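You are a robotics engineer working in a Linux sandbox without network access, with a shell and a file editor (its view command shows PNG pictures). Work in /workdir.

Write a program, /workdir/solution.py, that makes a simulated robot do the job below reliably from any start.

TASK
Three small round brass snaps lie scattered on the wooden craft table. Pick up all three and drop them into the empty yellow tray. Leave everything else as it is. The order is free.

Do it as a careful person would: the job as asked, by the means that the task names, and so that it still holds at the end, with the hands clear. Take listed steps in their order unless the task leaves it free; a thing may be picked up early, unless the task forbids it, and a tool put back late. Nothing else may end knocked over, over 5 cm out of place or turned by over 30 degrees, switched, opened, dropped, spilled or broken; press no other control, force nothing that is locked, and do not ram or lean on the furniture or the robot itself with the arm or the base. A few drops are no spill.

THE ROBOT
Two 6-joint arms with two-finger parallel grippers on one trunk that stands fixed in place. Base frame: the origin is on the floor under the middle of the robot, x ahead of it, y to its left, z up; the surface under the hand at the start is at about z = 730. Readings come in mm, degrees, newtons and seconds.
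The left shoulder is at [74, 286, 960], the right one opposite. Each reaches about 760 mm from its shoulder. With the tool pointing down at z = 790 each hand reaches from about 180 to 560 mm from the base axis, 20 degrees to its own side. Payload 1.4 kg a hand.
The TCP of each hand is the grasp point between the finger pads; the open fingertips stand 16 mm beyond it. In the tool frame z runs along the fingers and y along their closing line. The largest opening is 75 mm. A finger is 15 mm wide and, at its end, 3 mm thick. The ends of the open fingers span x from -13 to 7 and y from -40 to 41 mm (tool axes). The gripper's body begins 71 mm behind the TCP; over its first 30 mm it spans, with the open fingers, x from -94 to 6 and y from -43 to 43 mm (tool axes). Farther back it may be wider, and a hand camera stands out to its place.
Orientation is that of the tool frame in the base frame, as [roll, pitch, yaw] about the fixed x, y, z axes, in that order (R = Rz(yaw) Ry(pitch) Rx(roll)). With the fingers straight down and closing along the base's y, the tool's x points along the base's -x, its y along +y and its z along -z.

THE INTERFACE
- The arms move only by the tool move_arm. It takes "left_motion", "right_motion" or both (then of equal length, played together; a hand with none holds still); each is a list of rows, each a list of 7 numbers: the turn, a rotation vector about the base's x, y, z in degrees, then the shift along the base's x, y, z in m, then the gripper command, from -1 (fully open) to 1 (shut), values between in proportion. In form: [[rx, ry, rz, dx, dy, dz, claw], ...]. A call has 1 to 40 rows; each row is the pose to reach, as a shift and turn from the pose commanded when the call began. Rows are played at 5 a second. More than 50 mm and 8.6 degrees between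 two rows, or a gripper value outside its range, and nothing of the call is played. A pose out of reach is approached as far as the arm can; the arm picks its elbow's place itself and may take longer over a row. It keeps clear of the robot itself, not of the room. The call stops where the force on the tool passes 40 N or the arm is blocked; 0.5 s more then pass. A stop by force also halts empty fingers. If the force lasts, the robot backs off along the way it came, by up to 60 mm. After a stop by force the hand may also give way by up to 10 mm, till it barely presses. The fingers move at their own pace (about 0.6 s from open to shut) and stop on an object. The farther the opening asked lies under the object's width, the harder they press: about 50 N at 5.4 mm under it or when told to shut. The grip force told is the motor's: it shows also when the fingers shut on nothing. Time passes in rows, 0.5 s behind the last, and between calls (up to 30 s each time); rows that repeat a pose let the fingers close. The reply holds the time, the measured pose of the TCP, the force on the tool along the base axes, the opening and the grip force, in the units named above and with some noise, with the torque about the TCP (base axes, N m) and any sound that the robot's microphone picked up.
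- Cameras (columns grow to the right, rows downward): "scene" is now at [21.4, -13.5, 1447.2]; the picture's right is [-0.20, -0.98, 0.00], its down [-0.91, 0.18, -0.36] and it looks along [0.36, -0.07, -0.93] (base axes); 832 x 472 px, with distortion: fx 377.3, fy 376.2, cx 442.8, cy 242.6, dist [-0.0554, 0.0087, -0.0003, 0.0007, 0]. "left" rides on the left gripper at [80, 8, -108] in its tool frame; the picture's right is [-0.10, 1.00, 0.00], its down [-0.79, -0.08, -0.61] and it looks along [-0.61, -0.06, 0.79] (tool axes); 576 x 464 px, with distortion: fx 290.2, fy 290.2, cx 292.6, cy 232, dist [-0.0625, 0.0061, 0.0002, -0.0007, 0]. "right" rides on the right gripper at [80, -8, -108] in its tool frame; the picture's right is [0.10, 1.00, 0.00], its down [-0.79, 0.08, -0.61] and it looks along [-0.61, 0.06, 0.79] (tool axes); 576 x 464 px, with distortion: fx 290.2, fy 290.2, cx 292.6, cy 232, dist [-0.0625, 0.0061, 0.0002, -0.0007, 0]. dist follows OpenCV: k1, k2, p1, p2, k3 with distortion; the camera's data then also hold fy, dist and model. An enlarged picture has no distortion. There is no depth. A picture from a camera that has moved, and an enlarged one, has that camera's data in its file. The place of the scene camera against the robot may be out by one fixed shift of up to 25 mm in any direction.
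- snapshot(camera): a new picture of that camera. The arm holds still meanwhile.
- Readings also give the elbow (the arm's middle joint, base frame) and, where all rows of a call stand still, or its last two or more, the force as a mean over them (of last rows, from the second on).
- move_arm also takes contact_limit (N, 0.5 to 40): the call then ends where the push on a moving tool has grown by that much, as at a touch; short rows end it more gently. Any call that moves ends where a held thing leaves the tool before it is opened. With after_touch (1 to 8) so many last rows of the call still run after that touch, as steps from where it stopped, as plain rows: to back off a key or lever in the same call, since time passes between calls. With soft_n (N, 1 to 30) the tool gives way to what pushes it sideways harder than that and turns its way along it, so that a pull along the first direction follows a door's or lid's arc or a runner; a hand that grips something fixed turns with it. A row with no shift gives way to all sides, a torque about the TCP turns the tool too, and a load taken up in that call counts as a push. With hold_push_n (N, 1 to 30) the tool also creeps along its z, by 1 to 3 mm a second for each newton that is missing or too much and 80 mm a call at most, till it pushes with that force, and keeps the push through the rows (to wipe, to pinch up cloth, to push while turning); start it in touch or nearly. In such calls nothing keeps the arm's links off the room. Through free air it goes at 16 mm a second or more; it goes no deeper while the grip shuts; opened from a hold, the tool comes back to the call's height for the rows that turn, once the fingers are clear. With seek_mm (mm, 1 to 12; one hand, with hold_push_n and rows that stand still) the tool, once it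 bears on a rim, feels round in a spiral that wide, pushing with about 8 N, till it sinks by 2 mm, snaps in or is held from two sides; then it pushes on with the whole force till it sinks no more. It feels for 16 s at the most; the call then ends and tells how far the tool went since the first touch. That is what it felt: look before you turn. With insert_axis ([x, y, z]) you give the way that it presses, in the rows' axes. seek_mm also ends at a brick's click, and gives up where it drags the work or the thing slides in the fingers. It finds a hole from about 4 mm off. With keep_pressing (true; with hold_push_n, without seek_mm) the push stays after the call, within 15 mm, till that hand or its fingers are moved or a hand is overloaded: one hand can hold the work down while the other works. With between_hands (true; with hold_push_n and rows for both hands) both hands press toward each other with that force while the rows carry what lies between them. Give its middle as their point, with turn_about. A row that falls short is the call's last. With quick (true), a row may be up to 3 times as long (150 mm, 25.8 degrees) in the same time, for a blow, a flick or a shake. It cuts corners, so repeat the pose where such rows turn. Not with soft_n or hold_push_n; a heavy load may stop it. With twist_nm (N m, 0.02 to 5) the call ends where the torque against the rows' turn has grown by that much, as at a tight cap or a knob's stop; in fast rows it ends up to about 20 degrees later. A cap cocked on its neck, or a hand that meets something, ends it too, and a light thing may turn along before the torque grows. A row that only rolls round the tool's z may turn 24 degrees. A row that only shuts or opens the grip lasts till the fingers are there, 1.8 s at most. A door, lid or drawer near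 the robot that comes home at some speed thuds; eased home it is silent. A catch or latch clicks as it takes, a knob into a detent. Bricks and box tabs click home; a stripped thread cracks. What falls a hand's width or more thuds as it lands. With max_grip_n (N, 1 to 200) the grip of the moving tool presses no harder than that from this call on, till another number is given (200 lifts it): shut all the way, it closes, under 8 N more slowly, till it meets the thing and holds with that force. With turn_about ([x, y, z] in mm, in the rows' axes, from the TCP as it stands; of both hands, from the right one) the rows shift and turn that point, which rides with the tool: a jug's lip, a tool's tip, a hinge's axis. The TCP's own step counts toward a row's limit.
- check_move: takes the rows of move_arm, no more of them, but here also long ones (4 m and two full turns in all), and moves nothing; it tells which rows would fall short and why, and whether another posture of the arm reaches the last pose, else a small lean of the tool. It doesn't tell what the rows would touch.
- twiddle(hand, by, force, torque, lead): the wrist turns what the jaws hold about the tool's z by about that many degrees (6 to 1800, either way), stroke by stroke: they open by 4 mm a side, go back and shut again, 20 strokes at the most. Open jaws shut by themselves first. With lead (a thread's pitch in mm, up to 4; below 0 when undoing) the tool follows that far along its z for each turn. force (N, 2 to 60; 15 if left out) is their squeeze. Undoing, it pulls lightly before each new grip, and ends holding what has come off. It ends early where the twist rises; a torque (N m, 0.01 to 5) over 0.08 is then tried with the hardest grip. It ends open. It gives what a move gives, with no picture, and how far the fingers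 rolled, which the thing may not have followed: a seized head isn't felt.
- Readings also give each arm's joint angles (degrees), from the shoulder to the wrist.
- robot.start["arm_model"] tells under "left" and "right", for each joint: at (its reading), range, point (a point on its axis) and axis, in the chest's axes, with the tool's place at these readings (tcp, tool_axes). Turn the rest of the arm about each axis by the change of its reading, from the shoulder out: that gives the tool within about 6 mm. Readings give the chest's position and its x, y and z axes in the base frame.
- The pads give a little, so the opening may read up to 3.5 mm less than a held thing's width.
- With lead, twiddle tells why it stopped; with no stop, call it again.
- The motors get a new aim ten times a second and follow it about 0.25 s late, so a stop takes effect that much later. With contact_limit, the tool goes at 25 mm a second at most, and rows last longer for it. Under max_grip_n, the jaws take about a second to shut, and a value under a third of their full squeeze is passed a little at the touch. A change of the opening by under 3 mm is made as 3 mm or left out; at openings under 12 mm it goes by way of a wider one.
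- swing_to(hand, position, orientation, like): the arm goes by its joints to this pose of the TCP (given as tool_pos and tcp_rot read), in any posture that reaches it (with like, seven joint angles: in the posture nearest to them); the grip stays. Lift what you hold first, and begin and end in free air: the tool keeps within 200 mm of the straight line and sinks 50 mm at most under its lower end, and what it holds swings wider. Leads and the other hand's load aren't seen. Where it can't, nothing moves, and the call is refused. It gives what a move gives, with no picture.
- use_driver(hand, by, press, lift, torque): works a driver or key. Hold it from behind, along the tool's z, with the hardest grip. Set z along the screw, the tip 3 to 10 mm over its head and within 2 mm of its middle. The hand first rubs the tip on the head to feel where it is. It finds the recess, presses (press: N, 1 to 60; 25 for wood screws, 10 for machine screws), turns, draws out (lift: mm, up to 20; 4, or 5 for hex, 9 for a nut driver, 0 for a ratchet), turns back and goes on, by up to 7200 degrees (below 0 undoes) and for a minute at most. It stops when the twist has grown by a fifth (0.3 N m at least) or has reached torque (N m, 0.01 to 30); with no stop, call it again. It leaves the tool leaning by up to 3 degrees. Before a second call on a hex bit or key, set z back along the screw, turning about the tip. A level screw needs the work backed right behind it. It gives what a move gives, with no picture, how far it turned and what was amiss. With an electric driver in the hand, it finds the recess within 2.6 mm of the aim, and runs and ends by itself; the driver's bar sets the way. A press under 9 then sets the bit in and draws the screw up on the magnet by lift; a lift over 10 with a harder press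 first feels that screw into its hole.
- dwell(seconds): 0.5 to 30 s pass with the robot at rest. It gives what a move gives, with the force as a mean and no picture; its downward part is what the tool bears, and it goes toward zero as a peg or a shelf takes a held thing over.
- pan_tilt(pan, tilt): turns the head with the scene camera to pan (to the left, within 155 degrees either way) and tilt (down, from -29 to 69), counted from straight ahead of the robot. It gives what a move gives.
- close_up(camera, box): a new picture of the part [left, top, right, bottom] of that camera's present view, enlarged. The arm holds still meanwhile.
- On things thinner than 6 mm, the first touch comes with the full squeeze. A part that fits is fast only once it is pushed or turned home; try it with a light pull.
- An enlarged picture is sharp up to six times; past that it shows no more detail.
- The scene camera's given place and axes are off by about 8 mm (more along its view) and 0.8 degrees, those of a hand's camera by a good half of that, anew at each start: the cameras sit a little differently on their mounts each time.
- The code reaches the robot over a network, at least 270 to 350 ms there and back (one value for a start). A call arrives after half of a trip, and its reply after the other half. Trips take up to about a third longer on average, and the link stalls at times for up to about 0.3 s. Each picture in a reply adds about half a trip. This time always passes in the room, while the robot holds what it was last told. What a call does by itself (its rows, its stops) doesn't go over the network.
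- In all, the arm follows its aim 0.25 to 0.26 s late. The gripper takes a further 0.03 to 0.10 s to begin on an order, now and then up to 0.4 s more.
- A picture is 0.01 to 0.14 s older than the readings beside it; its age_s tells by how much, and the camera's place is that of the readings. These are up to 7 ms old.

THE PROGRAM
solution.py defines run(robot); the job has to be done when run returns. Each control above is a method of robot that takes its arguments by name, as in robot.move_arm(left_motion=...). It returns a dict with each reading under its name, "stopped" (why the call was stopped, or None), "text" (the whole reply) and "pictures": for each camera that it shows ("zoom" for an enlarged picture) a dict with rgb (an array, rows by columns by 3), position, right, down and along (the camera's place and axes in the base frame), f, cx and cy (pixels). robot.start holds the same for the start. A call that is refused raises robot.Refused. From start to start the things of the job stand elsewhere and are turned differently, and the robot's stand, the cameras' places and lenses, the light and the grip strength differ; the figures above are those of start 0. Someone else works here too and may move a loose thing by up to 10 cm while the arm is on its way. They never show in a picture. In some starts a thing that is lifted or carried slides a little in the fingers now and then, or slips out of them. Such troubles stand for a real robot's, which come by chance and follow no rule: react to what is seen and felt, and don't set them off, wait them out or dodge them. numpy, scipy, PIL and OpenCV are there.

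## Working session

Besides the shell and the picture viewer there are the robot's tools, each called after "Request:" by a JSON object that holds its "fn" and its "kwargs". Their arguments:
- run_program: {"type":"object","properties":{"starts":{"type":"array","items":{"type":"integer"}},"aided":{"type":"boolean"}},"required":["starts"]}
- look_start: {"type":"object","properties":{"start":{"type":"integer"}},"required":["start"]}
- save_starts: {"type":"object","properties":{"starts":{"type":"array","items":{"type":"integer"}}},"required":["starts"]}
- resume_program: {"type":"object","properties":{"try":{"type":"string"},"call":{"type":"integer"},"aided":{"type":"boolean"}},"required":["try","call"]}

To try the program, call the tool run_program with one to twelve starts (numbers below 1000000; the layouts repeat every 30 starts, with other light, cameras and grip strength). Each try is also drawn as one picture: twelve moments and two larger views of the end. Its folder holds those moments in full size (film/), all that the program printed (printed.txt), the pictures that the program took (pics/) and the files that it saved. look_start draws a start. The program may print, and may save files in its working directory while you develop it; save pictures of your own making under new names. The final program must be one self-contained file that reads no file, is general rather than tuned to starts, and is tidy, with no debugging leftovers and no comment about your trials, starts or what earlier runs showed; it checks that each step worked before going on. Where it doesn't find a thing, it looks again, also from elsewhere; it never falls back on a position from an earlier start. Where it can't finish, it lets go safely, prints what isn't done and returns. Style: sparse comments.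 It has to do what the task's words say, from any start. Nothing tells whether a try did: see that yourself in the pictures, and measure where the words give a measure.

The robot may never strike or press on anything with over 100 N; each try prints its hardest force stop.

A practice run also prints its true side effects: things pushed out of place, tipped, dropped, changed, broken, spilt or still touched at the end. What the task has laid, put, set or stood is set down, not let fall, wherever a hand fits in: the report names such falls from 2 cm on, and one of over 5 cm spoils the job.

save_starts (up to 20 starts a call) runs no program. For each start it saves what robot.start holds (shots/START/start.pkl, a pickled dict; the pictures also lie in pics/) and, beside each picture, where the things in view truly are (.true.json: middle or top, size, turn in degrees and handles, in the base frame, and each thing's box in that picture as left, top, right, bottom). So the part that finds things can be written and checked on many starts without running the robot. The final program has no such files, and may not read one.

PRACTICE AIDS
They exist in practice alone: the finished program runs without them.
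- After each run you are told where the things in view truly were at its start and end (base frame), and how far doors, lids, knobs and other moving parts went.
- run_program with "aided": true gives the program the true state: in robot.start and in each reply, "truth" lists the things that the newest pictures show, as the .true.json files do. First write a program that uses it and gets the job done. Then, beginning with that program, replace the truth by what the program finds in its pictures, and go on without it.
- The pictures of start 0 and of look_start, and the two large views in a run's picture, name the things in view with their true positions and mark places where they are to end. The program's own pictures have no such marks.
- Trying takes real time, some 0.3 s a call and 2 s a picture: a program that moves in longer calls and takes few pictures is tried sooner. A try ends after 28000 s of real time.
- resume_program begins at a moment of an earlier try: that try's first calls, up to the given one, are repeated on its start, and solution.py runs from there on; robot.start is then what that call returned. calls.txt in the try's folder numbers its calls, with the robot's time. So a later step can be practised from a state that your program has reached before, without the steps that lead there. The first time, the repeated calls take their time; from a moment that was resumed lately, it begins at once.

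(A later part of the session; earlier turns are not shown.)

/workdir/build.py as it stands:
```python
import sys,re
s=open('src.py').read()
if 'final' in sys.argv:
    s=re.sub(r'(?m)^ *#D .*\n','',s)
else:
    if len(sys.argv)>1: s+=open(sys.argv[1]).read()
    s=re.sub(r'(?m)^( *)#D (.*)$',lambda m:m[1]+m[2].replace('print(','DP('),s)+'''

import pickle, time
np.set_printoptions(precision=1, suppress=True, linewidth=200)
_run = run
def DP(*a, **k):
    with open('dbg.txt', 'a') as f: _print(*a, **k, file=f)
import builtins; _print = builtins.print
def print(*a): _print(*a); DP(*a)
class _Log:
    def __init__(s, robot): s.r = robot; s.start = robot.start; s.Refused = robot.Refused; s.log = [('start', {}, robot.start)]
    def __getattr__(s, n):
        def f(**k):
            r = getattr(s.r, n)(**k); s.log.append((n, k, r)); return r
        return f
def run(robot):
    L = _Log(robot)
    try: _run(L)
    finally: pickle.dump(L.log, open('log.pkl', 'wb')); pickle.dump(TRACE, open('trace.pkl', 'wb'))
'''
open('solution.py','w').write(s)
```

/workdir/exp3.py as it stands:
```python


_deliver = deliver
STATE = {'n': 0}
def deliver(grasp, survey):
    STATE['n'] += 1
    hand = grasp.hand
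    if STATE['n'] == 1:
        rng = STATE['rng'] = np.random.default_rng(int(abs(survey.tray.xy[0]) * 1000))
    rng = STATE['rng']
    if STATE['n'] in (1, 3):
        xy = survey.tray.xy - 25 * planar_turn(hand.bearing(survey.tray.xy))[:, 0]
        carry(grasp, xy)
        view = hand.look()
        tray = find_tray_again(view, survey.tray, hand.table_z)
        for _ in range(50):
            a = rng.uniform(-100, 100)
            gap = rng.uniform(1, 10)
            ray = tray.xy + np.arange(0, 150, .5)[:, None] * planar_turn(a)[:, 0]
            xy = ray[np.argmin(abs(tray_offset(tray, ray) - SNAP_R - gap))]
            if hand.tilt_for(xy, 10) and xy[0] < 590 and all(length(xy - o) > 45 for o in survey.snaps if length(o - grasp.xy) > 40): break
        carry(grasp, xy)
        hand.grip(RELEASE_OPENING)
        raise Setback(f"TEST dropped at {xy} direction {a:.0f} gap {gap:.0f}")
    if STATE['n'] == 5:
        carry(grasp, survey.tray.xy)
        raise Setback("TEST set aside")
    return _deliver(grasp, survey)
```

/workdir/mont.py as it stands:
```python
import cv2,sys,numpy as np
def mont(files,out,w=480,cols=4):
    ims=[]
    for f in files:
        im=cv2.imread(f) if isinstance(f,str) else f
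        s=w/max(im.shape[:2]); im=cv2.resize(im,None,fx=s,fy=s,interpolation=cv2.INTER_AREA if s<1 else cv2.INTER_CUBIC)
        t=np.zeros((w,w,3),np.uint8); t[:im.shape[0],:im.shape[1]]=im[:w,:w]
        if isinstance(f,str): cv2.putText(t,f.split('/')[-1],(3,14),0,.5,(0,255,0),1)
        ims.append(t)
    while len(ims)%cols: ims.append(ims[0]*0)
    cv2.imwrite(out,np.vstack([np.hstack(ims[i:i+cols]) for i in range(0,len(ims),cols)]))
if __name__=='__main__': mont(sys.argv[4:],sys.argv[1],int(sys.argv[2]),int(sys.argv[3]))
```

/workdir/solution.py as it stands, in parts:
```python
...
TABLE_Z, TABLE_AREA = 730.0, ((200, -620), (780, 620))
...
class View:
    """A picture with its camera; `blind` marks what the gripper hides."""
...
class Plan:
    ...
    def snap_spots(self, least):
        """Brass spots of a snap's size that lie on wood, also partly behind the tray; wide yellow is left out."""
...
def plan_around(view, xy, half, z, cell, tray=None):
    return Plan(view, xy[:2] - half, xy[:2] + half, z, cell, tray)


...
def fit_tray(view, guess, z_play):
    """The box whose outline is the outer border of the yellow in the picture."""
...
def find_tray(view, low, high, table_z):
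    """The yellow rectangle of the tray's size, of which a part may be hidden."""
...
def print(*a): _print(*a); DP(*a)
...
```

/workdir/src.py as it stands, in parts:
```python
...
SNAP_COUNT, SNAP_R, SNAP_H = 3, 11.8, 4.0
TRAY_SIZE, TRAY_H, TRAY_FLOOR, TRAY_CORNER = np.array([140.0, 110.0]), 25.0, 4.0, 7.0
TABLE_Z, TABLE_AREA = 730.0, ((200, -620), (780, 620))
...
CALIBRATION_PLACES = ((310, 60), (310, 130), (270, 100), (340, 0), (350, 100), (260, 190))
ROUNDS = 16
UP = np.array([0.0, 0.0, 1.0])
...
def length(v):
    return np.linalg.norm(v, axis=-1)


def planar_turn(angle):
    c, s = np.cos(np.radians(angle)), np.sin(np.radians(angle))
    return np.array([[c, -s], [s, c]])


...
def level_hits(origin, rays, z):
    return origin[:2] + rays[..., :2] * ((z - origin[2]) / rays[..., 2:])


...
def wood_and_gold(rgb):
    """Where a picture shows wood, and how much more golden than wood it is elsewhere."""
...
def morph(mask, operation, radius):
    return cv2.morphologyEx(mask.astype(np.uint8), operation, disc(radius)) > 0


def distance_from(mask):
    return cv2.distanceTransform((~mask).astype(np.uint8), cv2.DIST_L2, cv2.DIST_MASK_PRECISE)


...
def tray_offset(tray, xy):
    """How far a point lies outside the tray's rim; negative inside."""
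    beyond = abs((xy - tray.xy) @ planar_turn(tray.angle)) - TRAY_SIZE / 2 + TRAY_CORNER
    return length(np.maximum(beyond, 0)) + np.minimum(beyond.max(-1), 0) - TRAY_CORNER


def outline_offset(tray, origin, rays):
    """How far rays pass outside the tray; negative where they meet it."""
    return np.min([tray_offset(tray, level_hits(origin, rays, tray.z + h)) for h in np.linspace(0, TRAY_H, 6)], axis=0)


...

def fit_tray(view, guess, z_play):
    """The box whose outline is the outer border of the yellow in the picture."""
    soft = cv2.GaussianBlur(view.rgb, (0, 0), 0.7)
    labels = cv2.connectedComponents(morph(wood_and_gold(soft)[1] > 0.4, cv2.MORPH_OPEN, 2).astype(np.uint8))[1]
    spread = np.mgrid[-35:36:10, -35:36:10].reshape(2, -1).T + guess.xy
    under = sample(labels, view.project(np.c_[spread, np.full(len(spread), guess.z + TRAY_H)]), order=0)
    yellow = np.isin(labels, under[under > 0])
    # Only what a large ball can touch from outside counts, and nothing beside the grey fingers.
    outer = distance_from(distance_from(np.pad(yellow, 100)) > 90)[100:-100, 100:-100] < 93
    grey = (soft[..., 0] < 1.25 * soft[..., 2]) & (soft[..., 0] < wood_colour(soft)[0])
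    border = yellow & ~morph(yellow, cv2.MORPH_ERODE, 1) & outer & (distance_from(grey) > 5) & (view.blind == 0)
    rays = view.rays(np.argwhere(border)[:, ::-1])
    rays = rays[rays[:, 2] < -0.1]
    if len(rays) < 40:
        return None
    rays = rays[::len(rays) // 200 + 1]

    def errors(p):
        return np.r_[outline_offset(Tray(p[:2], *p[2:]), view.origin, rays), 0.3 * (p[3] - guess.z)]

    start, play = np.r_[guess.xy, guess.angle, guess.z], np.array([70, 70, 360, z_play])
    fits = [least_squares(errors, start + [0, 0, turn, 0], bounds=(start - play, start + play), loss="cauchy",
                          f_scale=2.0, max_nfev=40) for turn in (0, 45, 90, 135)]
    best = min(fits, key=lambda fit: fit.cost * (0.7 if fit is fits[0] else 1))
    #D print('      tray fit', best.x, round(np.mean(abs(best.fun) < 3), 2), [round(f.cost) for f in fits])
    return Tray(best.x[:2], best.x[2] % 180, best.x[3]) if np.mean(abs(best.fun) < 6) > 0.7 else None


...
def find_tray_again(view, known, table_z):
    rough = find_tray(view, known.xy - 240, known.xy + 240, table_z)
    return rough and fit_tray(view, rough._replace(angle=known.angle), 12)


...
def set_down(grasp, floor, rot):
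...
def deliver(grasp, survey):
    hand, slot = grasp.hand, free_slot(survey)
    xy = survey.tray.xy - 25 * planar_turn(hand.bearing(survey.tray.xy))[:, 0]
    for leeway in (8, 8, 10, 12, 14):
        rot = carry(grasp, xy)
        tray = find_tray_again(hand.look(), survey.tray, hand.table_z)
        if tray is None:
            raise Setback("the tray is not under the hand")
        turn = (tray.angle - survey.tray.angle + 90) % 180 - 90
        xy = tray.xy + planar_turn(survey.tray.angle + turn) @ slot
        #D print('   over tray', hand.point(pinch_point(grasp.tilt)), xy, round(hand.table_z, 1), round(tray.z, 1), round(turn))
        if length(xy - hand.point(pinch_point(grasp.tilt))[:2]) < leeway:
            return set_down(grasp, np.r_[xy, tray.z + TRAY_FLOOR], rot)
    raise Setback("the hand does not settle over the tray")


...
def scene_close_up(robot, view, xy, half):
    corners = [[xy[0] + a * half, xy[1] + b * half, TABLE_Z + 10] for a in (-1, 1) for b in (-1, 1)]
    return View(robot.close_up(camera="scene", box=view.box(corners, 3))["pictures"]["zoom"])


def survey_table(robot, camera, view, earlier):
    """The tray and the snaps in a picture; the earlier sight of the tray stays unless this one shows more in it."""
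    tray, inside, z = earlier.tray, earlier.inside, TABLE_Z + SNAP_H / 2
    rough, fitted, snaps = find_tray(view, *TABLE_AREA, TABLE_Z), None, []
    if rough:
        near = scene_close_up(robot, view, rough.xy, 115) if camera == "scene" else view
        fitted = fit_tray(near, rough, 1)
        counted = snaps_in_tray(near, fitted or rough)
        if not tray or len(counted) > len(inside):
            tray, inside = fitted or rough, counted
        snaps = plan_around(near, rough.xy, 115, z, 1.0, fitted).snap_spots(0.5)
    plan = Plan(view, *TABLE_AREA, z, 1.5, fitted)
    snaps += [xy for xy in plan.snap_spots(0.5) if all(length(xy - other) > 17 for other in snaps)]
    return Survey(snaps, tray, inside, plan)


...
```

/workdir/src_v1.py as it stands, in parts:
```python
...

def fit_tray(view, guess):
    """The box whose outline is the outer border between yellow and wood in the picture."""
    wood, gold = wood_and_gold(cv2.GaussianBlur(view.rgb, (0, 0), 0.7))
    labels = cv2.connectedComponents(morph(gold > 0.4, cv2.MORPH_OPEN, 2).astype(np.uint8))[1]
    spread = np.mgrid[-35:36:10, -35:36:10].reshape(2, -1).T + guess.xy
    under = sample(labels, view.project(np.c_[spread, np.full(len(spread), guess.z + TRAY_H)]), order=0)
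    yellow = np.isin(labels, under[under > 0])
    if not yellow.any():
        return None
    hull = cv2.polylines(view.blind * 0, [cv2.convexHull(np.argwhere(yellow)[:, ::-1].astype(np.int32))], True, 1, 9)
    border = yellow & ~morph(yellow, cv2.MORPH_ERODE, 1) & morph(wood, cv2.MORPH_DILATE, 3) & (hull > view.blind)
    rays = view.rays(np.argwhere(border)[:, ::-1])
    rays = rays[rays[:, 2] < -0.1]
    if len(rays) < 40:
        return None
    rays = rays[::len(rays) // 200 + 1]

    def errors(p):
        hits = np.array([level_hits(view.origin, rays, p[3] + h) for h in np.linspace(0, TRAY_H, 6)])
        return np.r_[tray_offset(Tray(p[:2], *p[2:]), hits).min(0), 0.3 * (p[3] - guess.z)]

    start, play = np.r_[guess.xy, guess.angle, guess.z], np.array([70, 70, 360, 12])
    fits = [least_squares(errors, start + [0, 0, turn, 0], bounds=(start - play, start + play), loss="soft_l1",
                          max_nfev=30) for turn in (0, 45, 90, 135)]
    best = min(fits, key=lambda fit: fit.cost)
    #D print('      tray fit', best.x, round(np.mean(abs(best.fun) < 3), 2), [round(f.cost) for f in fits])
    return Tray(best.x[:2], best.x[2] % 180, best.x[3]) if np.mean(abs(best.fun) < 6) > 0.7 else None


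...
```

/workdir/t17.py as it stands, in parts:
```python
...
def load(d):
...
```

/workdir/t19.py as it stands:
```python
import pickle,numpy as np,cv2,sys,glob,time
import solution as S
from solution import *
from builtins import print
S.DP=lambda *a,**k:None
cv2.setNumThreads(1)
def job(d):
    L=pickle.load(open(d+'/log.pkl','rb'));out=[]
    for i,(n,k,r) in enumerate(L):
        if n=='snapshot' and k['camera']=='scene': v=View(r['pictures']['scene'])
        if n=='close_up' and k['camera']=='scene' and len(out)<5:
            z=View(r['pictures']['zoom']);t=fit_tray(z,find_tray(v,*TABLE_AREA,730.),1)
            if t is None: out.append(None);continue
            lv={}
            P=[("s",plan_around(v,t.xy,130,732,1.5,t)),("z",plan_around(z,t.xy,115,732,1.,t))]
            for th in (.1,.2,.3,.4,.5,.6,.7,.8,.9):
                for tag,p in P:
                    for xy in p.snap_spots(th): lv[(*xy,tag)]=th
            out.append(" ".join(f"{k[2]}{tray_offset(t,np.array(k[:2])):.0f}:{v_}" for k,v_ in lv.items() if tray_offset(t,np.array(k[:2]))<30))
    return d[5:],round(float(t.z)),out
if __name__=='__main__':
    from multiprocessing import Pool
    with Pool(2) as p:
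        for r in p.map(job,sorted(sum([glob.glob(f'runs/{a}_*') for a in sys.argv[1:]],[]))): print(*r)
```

```bash
cd /workdir && cat > t20.py <<'E'
import pickle,numpy as np,cv2,sys
import solution as S
from solution import *
from builtins import print
from mont import mont
S.DP=lambda *a,**k:None
ims=[]
for d,which in eval(sys.argv[1]):
    L=pickle.load(open(f'runs/{d}/log.pkl','rb'));c=0
    for i,(n,k,r) in enumerate(L):
        if n=='snapshot' and k['camera']=='scene': v=View(r['pictures']['scene'])
        if n=='close_up' and k['camera']=='scene':
            c+=1
            if c in which:
                z=View(r['pictures']['zoom']);g=find_tray(v,*TABLE_AREA,730.);t=fit_tray(z,g,1);p=plan_around(z,g.xy,115,732,1.,t)
                lv={}
                for th in (.1,.2,.3,.4,.5,.6,.7,.8,.9):
                    for xy in p.snap_spots(th): lv[tuple(xy.tolist())]=th
                print(d,c,t,lv)
                ims+=[p.rgb[::-1,::-1,::-1].astype(np.uint8),np.dstack([p.wood*120.,p.gold*400,p.behind_tray*160])[::-1,::-1].clip(0,255).astype(np.uint8)]
mont(ims,'pics/m.png',300,4)
E
python3 t20.py "[('014_start13',(4,5)),('014_start20',(6,7))]"
```

```text
014_start13 4 Tray(xy=array([472.9,  47.4]), angle=np.float64(28.953547805621593), z=np.float64(729.0000000000016)) {(464.0, -31.5): 0.9, (359.0, -59.5): 0.2, (366.0, -6.5): 0.2, (363.0, 70.5): 0.1, (568.0, 33.5): 0.1}
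014_start13 5 Tray(xy=array([472.7,  47.8]), angle=np.float64(28.324734161828765), z=np.float64(729.0004827365809)) {(359.0, -58.5): 0.3, (366.0, -8.5): 0.2, (363.0, 67.5): 0.1}
014_start20 6 Tray(xy=array([447.4, 100.3]), angle=np.float64(38.01803581279374), z=np.float64(729.0000000000001)) {(545.5, 112.5): 0.4}
014_start20 7 Tray(xy=array([450.7,  95.6]), angle=np.float64(39.75889283834534), z=np.float64(729.000000000037)) {(543.0, 118.0): 0.2, (372.0, 105.0): 0.1}
```

View /workdir/pics/m.png

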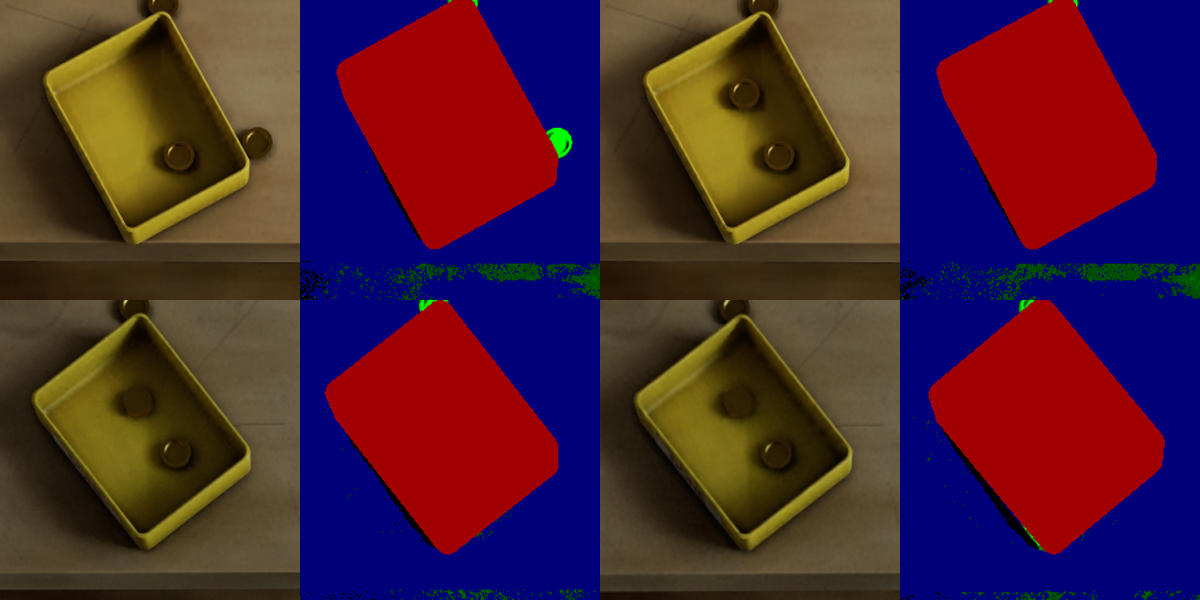

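```bash
cd /workdir && cat > t21.py <<'E'
import sys;sys.argv=sys.argv[:1]
from t13 import *
R=[];seen=set()
for n,z,t,k in D:
    if n in seen: continue
    seen.add(n)
    soft=cv2.GaussianBlur(z.rgb,(0,0),.7);y=morph(wood_and_gold(soft)[1]>.4,cv2.MORPH_OPEN,2)
    lab=cv2.connectedComponents(y.astype(np.uint8))[1];y=lab==np.bincount(lab[lab>0]).argmax()
    outer=distance_from(distance_from(np.pad(y,100))>90)[100:-100,100:-100]<93
    rays=z.rays(np.argwhere(y&~morph(y,cv2.MORPH_ERODE,1)&outer)[:,::-1])[::4]
    def err(p):
        o=[]
        for s in np.linspace(0,1,6):
            xy=level_hits(z.origin,rays,730+p[5]*s);b=abs((xy-p[:2])@planar_turn(p[2]))-(p[3:5]/2-p[7]*(1-s))+p[6]
            o.append(length(np.maximum(b,0))+np.minimum(b.max(-1),0)-p[6])
        return np.r_[np.min(o,0),.3*p[7]]
    f=least_squares(err,np.r_[t.xy,t.angle,140,110,25,7,0],loss='soft_l1',f_scale=.5)
    R.append(np.r_[f.x[3:],np.median(abs(f.fun))])
print(np.percentile(R,[10,50,90],axis=0))
E
python3 t21.py; grep -h "over tray" runs/014*/dbg.txt | awk '{print $(NF-1)-$(NF-2)}' | sort -n | awk '{a[NR]=$1}END{print a[1],a[int(NR/4)],a[int(NR/2)],a[int(3*NR/4)],a[NR]}'
```

```text
[[136.2 106.   14.3   6.6  -0.5   0.1]
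 [140.3 108.8  20.2   8.5   0.5   0.1]
 [142.7 112.1  24.5   9.4   1.3   0.2]]
-8.7 -3.2 -2.3 -0.3 2.2
```

```bash
cd /workdir && python3 - <<'E'
s=open('src.py').read()
def rep(a,b,n=1):
    global s
    assert s.count(a)==n,(a,s.count(a))
    s=s.replace(a,b)
rep('np.array([140.0, 110.0]), 25.0, 4.0, 7.0','np.array([140.0, 109.0]), 25.0, 4.0, 8.5')
rep('''    return np.min([tray_offset(tray, level_hits(origin, rays, tray.z + h)) for h in np.linspace(0, TRAY_H, 6)], axis=0)''','''    levels = tray.z + np.linspace(3, TRAY_H - 1, 6)
    return np.min([tray_offset(tray, level_hits(origin, rays, z)) for z in levels], axis=0)''')
rep('def fit_tray(view, guess, z_play):','def fit_tray(view, guess):')
rep('np.array([70, 70, 360, z_play])','np.array([70, 70, 360, 14])')
rep('rough._replace(angle=known.angle), 12)','rough._replace(angle=known.angle))')
rep('''        near = scene_close_up(robot, view, rough.xy, 115) if camera == "scene" else view
        fitted = fit_tray(near, rough, 1)
''','''        near = scene_close_up(robot, view, rough.xy, 130) if camera == "scene" else view
        fitted = fit_tray(near, rough)
        z = (fitted or rough).z + SNAP_H / 2
''')
rep('plan_around(near, rough.xy, 115, z','plan_around(near, rough.xy, 145, z')
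rep('ROUNDS = 16','ROUNDS = 20')
open('src.py','w').write(s)
E
python3 build.py; sed -i 's/730.),1)/730.))/; s/130,732,1.5/130,t.z+2,1.5/; s/115,732,1./145,t.z+2,1./' t19.py; python3 t19.py 011 012 013 014| cut -c1-200; python3 t17.py | head -12
```

```text
011_start10 716 ['', 's9:0.1 z27:0.1', 'z27:0.1', 'z29:0.1', 'z26:0.1']
011_start12 731 ['', '', '', '', '']
011_start6 730 ['', '', 's10:0.2', '']
011_start7 735 ['', '', '', '']
011_start8 716 ['', '', '', '']
011_start9 735 ['z7:0.1 z1:0.1', 's6:0.1', 's6:0.1', 's6:0.1']
012_start13 716 ['', 'z20:0.2', 'z21:0.2', 'z19:0.1']
012_start14 716 ['', '', '', '']
012_start15 716 ['', '', '', '']
012_start16 735 ['z1:0.1', '', 'z1:0.1', '']
012_start17 723 ['', '', '', '']
012_start18 716 ['', '', '', '', '']
012_start19 729 ['', '', '', 'z-0:0.1', 'z-0:0.1']
012_start20 716 ['z0:0.1', 'z0:0.1 z1:0.1', 'z1:0.2 z1:0.1', 'z1:0.2', 'z1:0.1 z0:0.1']
012_start22 730 ['z1:0.2', 'z1:0.2', 'z1:0.2', 'z1:0.2']
012_start23 730 ['', '', '', '']
012_start24 723 ['', '', '', '']
012_start25 716 ['', '', '', '', '']
013_start13 716 ['', 's13:0.9 z11:0.9 z20:0.2', 's13:0.9 z11:0.9 z21:0.2', 's13:0.8 z10:0.9 z20:0.1', 's13:0.8 z11:0.9 z21:0.2']
013_start20 716 ['z0:0.1', 's13:0.8 z10:0.9 z0:0.1 z0:0.1', 's13:0.9 z9:0.9 z1:0.1', 's13:0.9 z9:0.9 z0:0.1 z0:0.1', 's15:0.7 z10:0.9 z0:0.1']
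013_start26 726 ['', '', '', 's10:0.9 z16:0.9', 's12:0.9 z16:0.9']
013_start27 725 ['', 's21:0.9 z20:0.9', 's21:0.9 z20:0.9', 's21:0.9 s19:0.9 z17:0.9 z20:0.9', 's19:0.8 z16:0.9']
014_start13 716 ['', 's15:0.9 z15:0.9 z21:0.1', 's15:0.9 z15:0.9 z20:0.1', 's15:0.9 s21:0.5 z13:0.9 z20:0.9 z23:0.1', 's21:0.6 z20:0.9 z21:0.1']
014_start20 716 ['', 'z1:0.1 z1:0.1', 's13:0.9 z19:0.9 z1:0.1', 's14:0.9 z19:0.9 z1:0.2 z1:0.1', 's13:0.9 s20:0.8 z17:0.9 z21:0.9 z1:0.2']
014_start26 726 ['', 's18:0.9 z17:0.9', 's18:0.9 z17:0.9', 's18:0.9 z17:0.9', 's18:0.9 s19:0.9 z19:0.9 z16:0.9']
014_start27 725 ['', 's18:0.6 z15:0.9', 's18:0.6 z15:0.9', 's25:0.9 s18:0.6 z24:0.9 z15:0.9', 's18:0.6 z15:0.9']
132 [2.  4.2] [-100. -100. -100.]
('011_start10', 41, (3.9, 1, -3), -1.0, False, False)
('011_start6', 50, (4.4, 1, -5), -1.0, False, False)
('011_start7', 26, (4.1, -3, 3), -1.0, False, False)
('011_start7', 76, (3.7, 0, -1), -1.0, False, False)
('011_start7', 78, (3.9, -2, 0), -1.0, False, False)
('011_start9', 54, (3.7, -1, -3), -1.0, False, False)
('012_start15', 54, (5.8, 0, -3), -1.0, False, False)
('012_start15', 78, (6.5, -1, -5), -1.0, False, False)
('012_start16', 48, (5.4, 2, -4), -1.0, False, False)
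('012_start16', 50, (3.7, -3, 2), -1.0, False, False)
('012_start19', 54, (7.9, 83, 19), -1.0, False, False)
```

```bash
cd /workdir && python3 - <<'E'
s=open('src.py').read()
a='return set_down(grasp, np.r_[xy, tray.z + TRAY_FLOOR], rot)'
assert a in s
s=s.replace(a,'return set_down(grasp, np.r_[xy, (tray.z + hand.table_z) / 2 + TRAY_FLOOR], rot)')
open('src.py','w').write(s)
E
for d in runs/014*; do grep "in tray" $d/dbg.txt | tail -1; done; grep "in tray" runs/014_start20/dbg.txt | tr -d '\n' | cut -c1-600; python3 build.py exp3.py
```

```text
   in tray [0.77, 0.75, 0.64]
   in tray [0.68, 0.66, 0.46]
   in tray [0.64, 0.63, 0.6]
   in tray [0.83, 0.58, 0.58]
   in tray []   in tray []   in tray []   in tray [0.58]   in tray [0.57]   in tray [0.53, 0.43]   in tray [0.7, 0.42]   in tray [0.6, 0.34]   in tray [0.69, 0.52]   in tray [0.56, 0.34]   in tray [0.54, 0.37]   in tray [0.7, 0.42, 0.16]   in tray [0.68, 0.66, 0.46]
```

Request:
{"fn": "run_program", "kwargs": {"starts": [28,29,31,33]}}

```text
start 28: the program ran to its end; ended at 657 s after 384 calls; force stops 0; side effects: badge tray was pushed out of place; picture: runs/015_start28/film.png
truly, at the start (base frame, mm): brass snap middle [426.0, 199.0, 732.0], turned -133.0 degrees; badge tray middle [449.0, -25.0, 742.0], turned 133.0 degrees; brass snap middle [482.0, -221.0, 732.0], turned -179.0 degrees; brass snap middle [526.0, -173.0, 732.0], turned 147.0 degrees; pin back middle [676.0, -184.0, 736.0], turned 0.0 degrees; pin back middle [675.0, -115.0, 736.0], turned 0.0 degrees; full bobbin middle [695.0, 518.0, 740.0], turned 0.0 degrees; empty bobbin middle [695.0, 470.0, 740.0], turned 0.0 degrees; leather tag middle [681.0, -300.0, 731.0], turned 0.0 degrees; empty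 bobbin middle [696.0, 423.0, 740.0], turned 0.0 degrees; pin back tray middle [710.0, -150.0, 740.0], turned -90.0 degrees; thread cone middle [680.0, 650.0, 762.0], turned 0.0 degrees; bobbin tray middle [720.0, 470.0, 737.0], turned -90.0 degrees; leather tag middle [681.0, -355.0, 731.0], turned 4.0 degrees; badge shell middle [675.0, 285.0, 736.0], turned 0.0 degrees; pin back middle [745.0, -186.0, 736.0], turned 0.0 degrees
truly, at the end (base frame, mm): brass snap middle [506.0, 67.0, 736.0], turned 161.0 degrees; badge tray middle [519.0, 43.0, 742.0], turned 141.0 degrees; brass snap middle [547.0, 35.0, 736.0], turned -151.0 degrees; brass snap middle [565.0, -30.0, 732.0], turned 159.0 degrees; label roll middle [690.0, -580.0, 758.0], turned 0.0 degrees; leather tag middle [681.0, -410.0, 731.0], turned 8.0 degrees; empty bobbin middle [695.0, 470.0, 740.0], turned 0.0 degrees; full bobbin middle [695.0, 518.0, 740.0], turned 0.0 degrees; empty bobbin middle [696.0, 423.0, 740.0], turned 0.0 degrees; thread cone middle [680.0, 650.0, 762.0], turned 0.0 degrees; leather tag middle [681.0, -355.0, 731.0], turned 4.0 degrees; bobbin tray middle [720.0, 470.0, 737.0], turned -90.0 degrees
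truly, parts that move: badge press ram slides from 0 (shut) to 36 (open) mm: -0 at the start, -0 to -0 on the way, -0 at the end; badge press die table slides from 0 (shut) to 100 (open) mm: 0 at the start, 0 to 0 on the way, 0 at the end
Trying again: TEST dropped at [518.7 -78. ] direction -38 gap 4
Trying again: TEST dropped at [569.5 -27.9] direction -27 gap 5
Trying again: the snap is not where it was seen
Trying again: the fingers met something above the table
Trying again: the fingers met something above the table
Trying again: the fingers met something above the table
Trying again: the fingers met something above the table
Trying again: the snap has gone from under the hand
Trying again: the snap has gone from under the hand
Trying again: the snap has gone from under the hand
Trying again: the snap has gone from under the hand
Trying again: the snap has gone from under the hand
Trying again: the snap has gone from under the hand
Trying again: the snap has gone from under the hand
Trying again: the snap has gone from under the hand
Trying again: the snap has gone from under the hand
Trying again: the snap has gone from under the hand
Trying again: the snap has gone from under the hand
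Not done: only 2 of the 3 snaps are seen in the tray.

start 29: the program ran to its end; ended at 298 s after 173 calls; force stops 0; side effects: none; picture: runs/015_start29/film.png
truly, at the start (base frame, mm): brass snap middle [455.0, 228.0, 732.0], turned 143.0 degrees; badge tray middle [506.0, 54.0, 742.0], turned -107.0 degrees; brass snap middle [600.0, -85.0, 732.0], turned -45.0 degrees; brass snap middle [505.0, -99.0, 732.0], turned 145.0 degrees; pin back middle [725.0, -165.0, 736.0], turned 0.0 degrees; pin back middle [726.0, -234.0, 736.0], turned 0.0 degrees
truly, at the end (base frame, mm): brass snap middle [495.0, 50.0, 736.0], turned -51.0 degrees; badge tray middle [502.0, 47.0, 742.0], turned -109.0 degrees; brass snap middle [518.0, 71.0, 736.0], turned 7.0 degrees; brass snap middle [505.0, 19.0, 736.0], turned 153.0 degrees
truly, parts that move: badge press ram slides from 0 (shut) to 36 (open) mm: -0 at the start, -0 to -0 on the way, -0 at the end
Trying again: the snap has gone from under the hand
Trying again: TEST dropped at [571.1 118.1] direction 49 gap 1
Trying again: TEST dropped at [575.   22.7] direction -29 gap 9
Trying again: TEST set aside
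Done: the snaps are in the tray.

start 31: the program ran to its end; ended at 282 s after 162 calls; force stops 0; side effects: none; picture: runs/015_start31/film.png
truly, at the start (base frame, mm): brass snap middle [507.0, 263.0, 732.0], turned 19.0 degrees; badge tray middle [475.0, 89.0, 742.0], turned 59.0 degrees; brass snap middle [559.0, -151.0, 732.0], turned -20.0 degrees; brass snap middle [488.0, -55.0, 732.0], turned 121.0 degrees; pin back middle [676.0, -184.0, 736.0], turned 0.0 degrees; pin back middle [675.0, -115.0, 736.0], turned 0.0 degrees; leather tag middle [681.0, -300.0, 731.0], turned 0.0 degrees; pin back tray middle [710.0, -150.0, 740.0], turned -90.0 degrees; leather tag middle [681.0, -355.0, 731.0], turned 4.0 degrees; plotter pen middle [700.0, 50.0, 763.0], turned 0.0 degrees; pin back middle [745.0, -186.0, 736.0], turned 0.0 degrees; pin back middle [746.0, -116.0, 736.0], turned 0.0 degrees; pen cup middle [700.0, 50.0, 745.0], turned 0.0 degrees
truly, at the end (base frame, mm): brass snap middle [502.0, 106.0, 736.0], turned 8.0 degrees; badge tray middle [474.0, 90.0, 742.0], turned 58.0 degrees; brass snap middle [462.0, 96.0, 736.0], turned 48.0 degrees; brass snap middle [469.0, 63.0, 736.0], turned 131.0 degrees; empty bobbin middle [695.0, 470.0, 740.0], turned 0.0 degrees; full bobbin middle [695.0, 518.0, 740.0], turned 0.0 degrees; label roll middle [690.0, -580.0, 758.0], turned 0.0 degrees; leather tag middle [681.0, -410.0, 731.0], turned 8.0 degrees; empty bobbin middle [696.0, 423.0, 740.0], turned 0.0 degrees; thread cone middle [680.0, 650.0, 762.0], turned 0.0 degrees; leather tag middle [681.0, -355.0, 731.0], turned 4.0 degrees; bobbin tray middle [720.0, 470.0, 737.0], turned -90.0 degrees; badge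 shell middle [675.0, 285.0, 736.0], turned 0.0 degrees
truly, parts that move: badge press ram slides from 0 (shut) to 36 (open) mm: -0 at the start, -0 to -0 on the way, -0 at the end; badge press die table slides from 0 (shut) to 100 (open) mm: 0 at the start, 0 to 0 on the way, 0 at the end
Trying again: TEST dropped at [560.3  79.8] direction -0 gap 2
Trying again: TEST dropped at [503.  -4.] direction -72 gap 5
Trying again: TEST set aside
Done: the snaps are in the tray.

start 33: the program ran to its end; ended at 296 s after 176 calls; force stops 0; side effects: none; picture: runs/015_start33/film.png
truly, at the start (base frame, mm): brass snap middle [526.0, 56.0, 732.0], turned -15.0 degrees; badge tray middle [382.0, -98.0, 742.0], turned -139.0 degrees; brass snap middle [392.0, -261.0, 732.0], turned -148.0 degrees; brass snap middle [473.0, -302.0, 732.0], turned -135.0 degrees; full bobbin middle [645.0, 418.0, 740.0], turned 0.0 degrees; thread cone middle [630.0, 550.0, 762.0], turned 0.0 degrees; empty bobbin middle [645.0, 370.0, 740.0], turned 0.0 degrees; empty bobbin middle [646.0, 323.0, 740.0], turned 0.0 degrees; bobbin tray middle [670.0, 370.0, 737.0], turned -90.0 degrees; full bobbin middle [697.0, 418.0, 740.0], turned 0.0 degrees; full bobbin middle [696.0, 369.0, 740.0], turned 0.0 degrees; empty bobbin middle [695.0, 321.0, 740.0], turned 0.0 degrees; thread cone middle [705.0, 550.0, 762.0], turned 0.0 degrees; pin back middle [626.0, -284.0, 736.0], turned 0.0 degrees; pin back middle [625.0, -215.0, 736.0], turned 0.0 degrees; badge shell middle [625.0, 185.0, 736.0], turned 0.0 degrees
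truly, at the end (base frame, mm): brass snap middle [373.0, -127.0, 736.0], turned -34.0 degrees; badge tray middle [380.0, -100.0, 742.0], turned -140.0 degrees; brass snap middle [372.0, -92.0, 736.0], turned -77.0 degrees; brass snap middle [413.0, -96.0, 736.0], turned -72.0 degrees; thread cone middle [630.0, 550.0, 762.0], turned 0.0 degrees; leather tag middle [631.0, -510.0, 731.0], turned 8.0 degrees; leather tag middle [631.0, -455.0, 731.0], turned 4.0 degrees; leather tag middle [631.0, -400.0, 731.0], turned 0.0 degrees; full bobbin middle [645.0, 418.0, 740.0], turned 0.0 degrees; empty bobbin middle [645.0, 370.0, 740.0], turned 0.0 degrees; empty bobbin middle [646.0, 323.0, 740.0], turned 0.0 degrees; label roll middle [640.0, -680.0, 758.0], turned 0.0 degrees; bobbin tray middle [670.0, 370.0, 737.0], turned -90.0 degrees; pin back middle [626.0, -284.0, 736.0], turned 0.0 degrees; thread cone middle [705.0, 550.0, 762.0], turned 0.0 degrees; full bobbin middle [697.0, 418.0, 740.0], turned 0.0 degrees
truly, parts that move: badge press ram slides from 0 (shut) to 36 (open) mm: -0 at the start, -0 to -0 on the way, -0 at the end; badge press die table slides from 0 (shut) to 100 (open) mm: 0 at the start, 0 to 0 on the way, 0 at the end
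Trying again: TEST dropped at [479.9 -83.4] direction 6 gap 3
Trying again: the snap has gone from under the hand
Trying again: TEST dropped at [409.2   7.7] direction 74 gap 8
Trying again: TEST set aside
Done: the snaps are in the tray.
```

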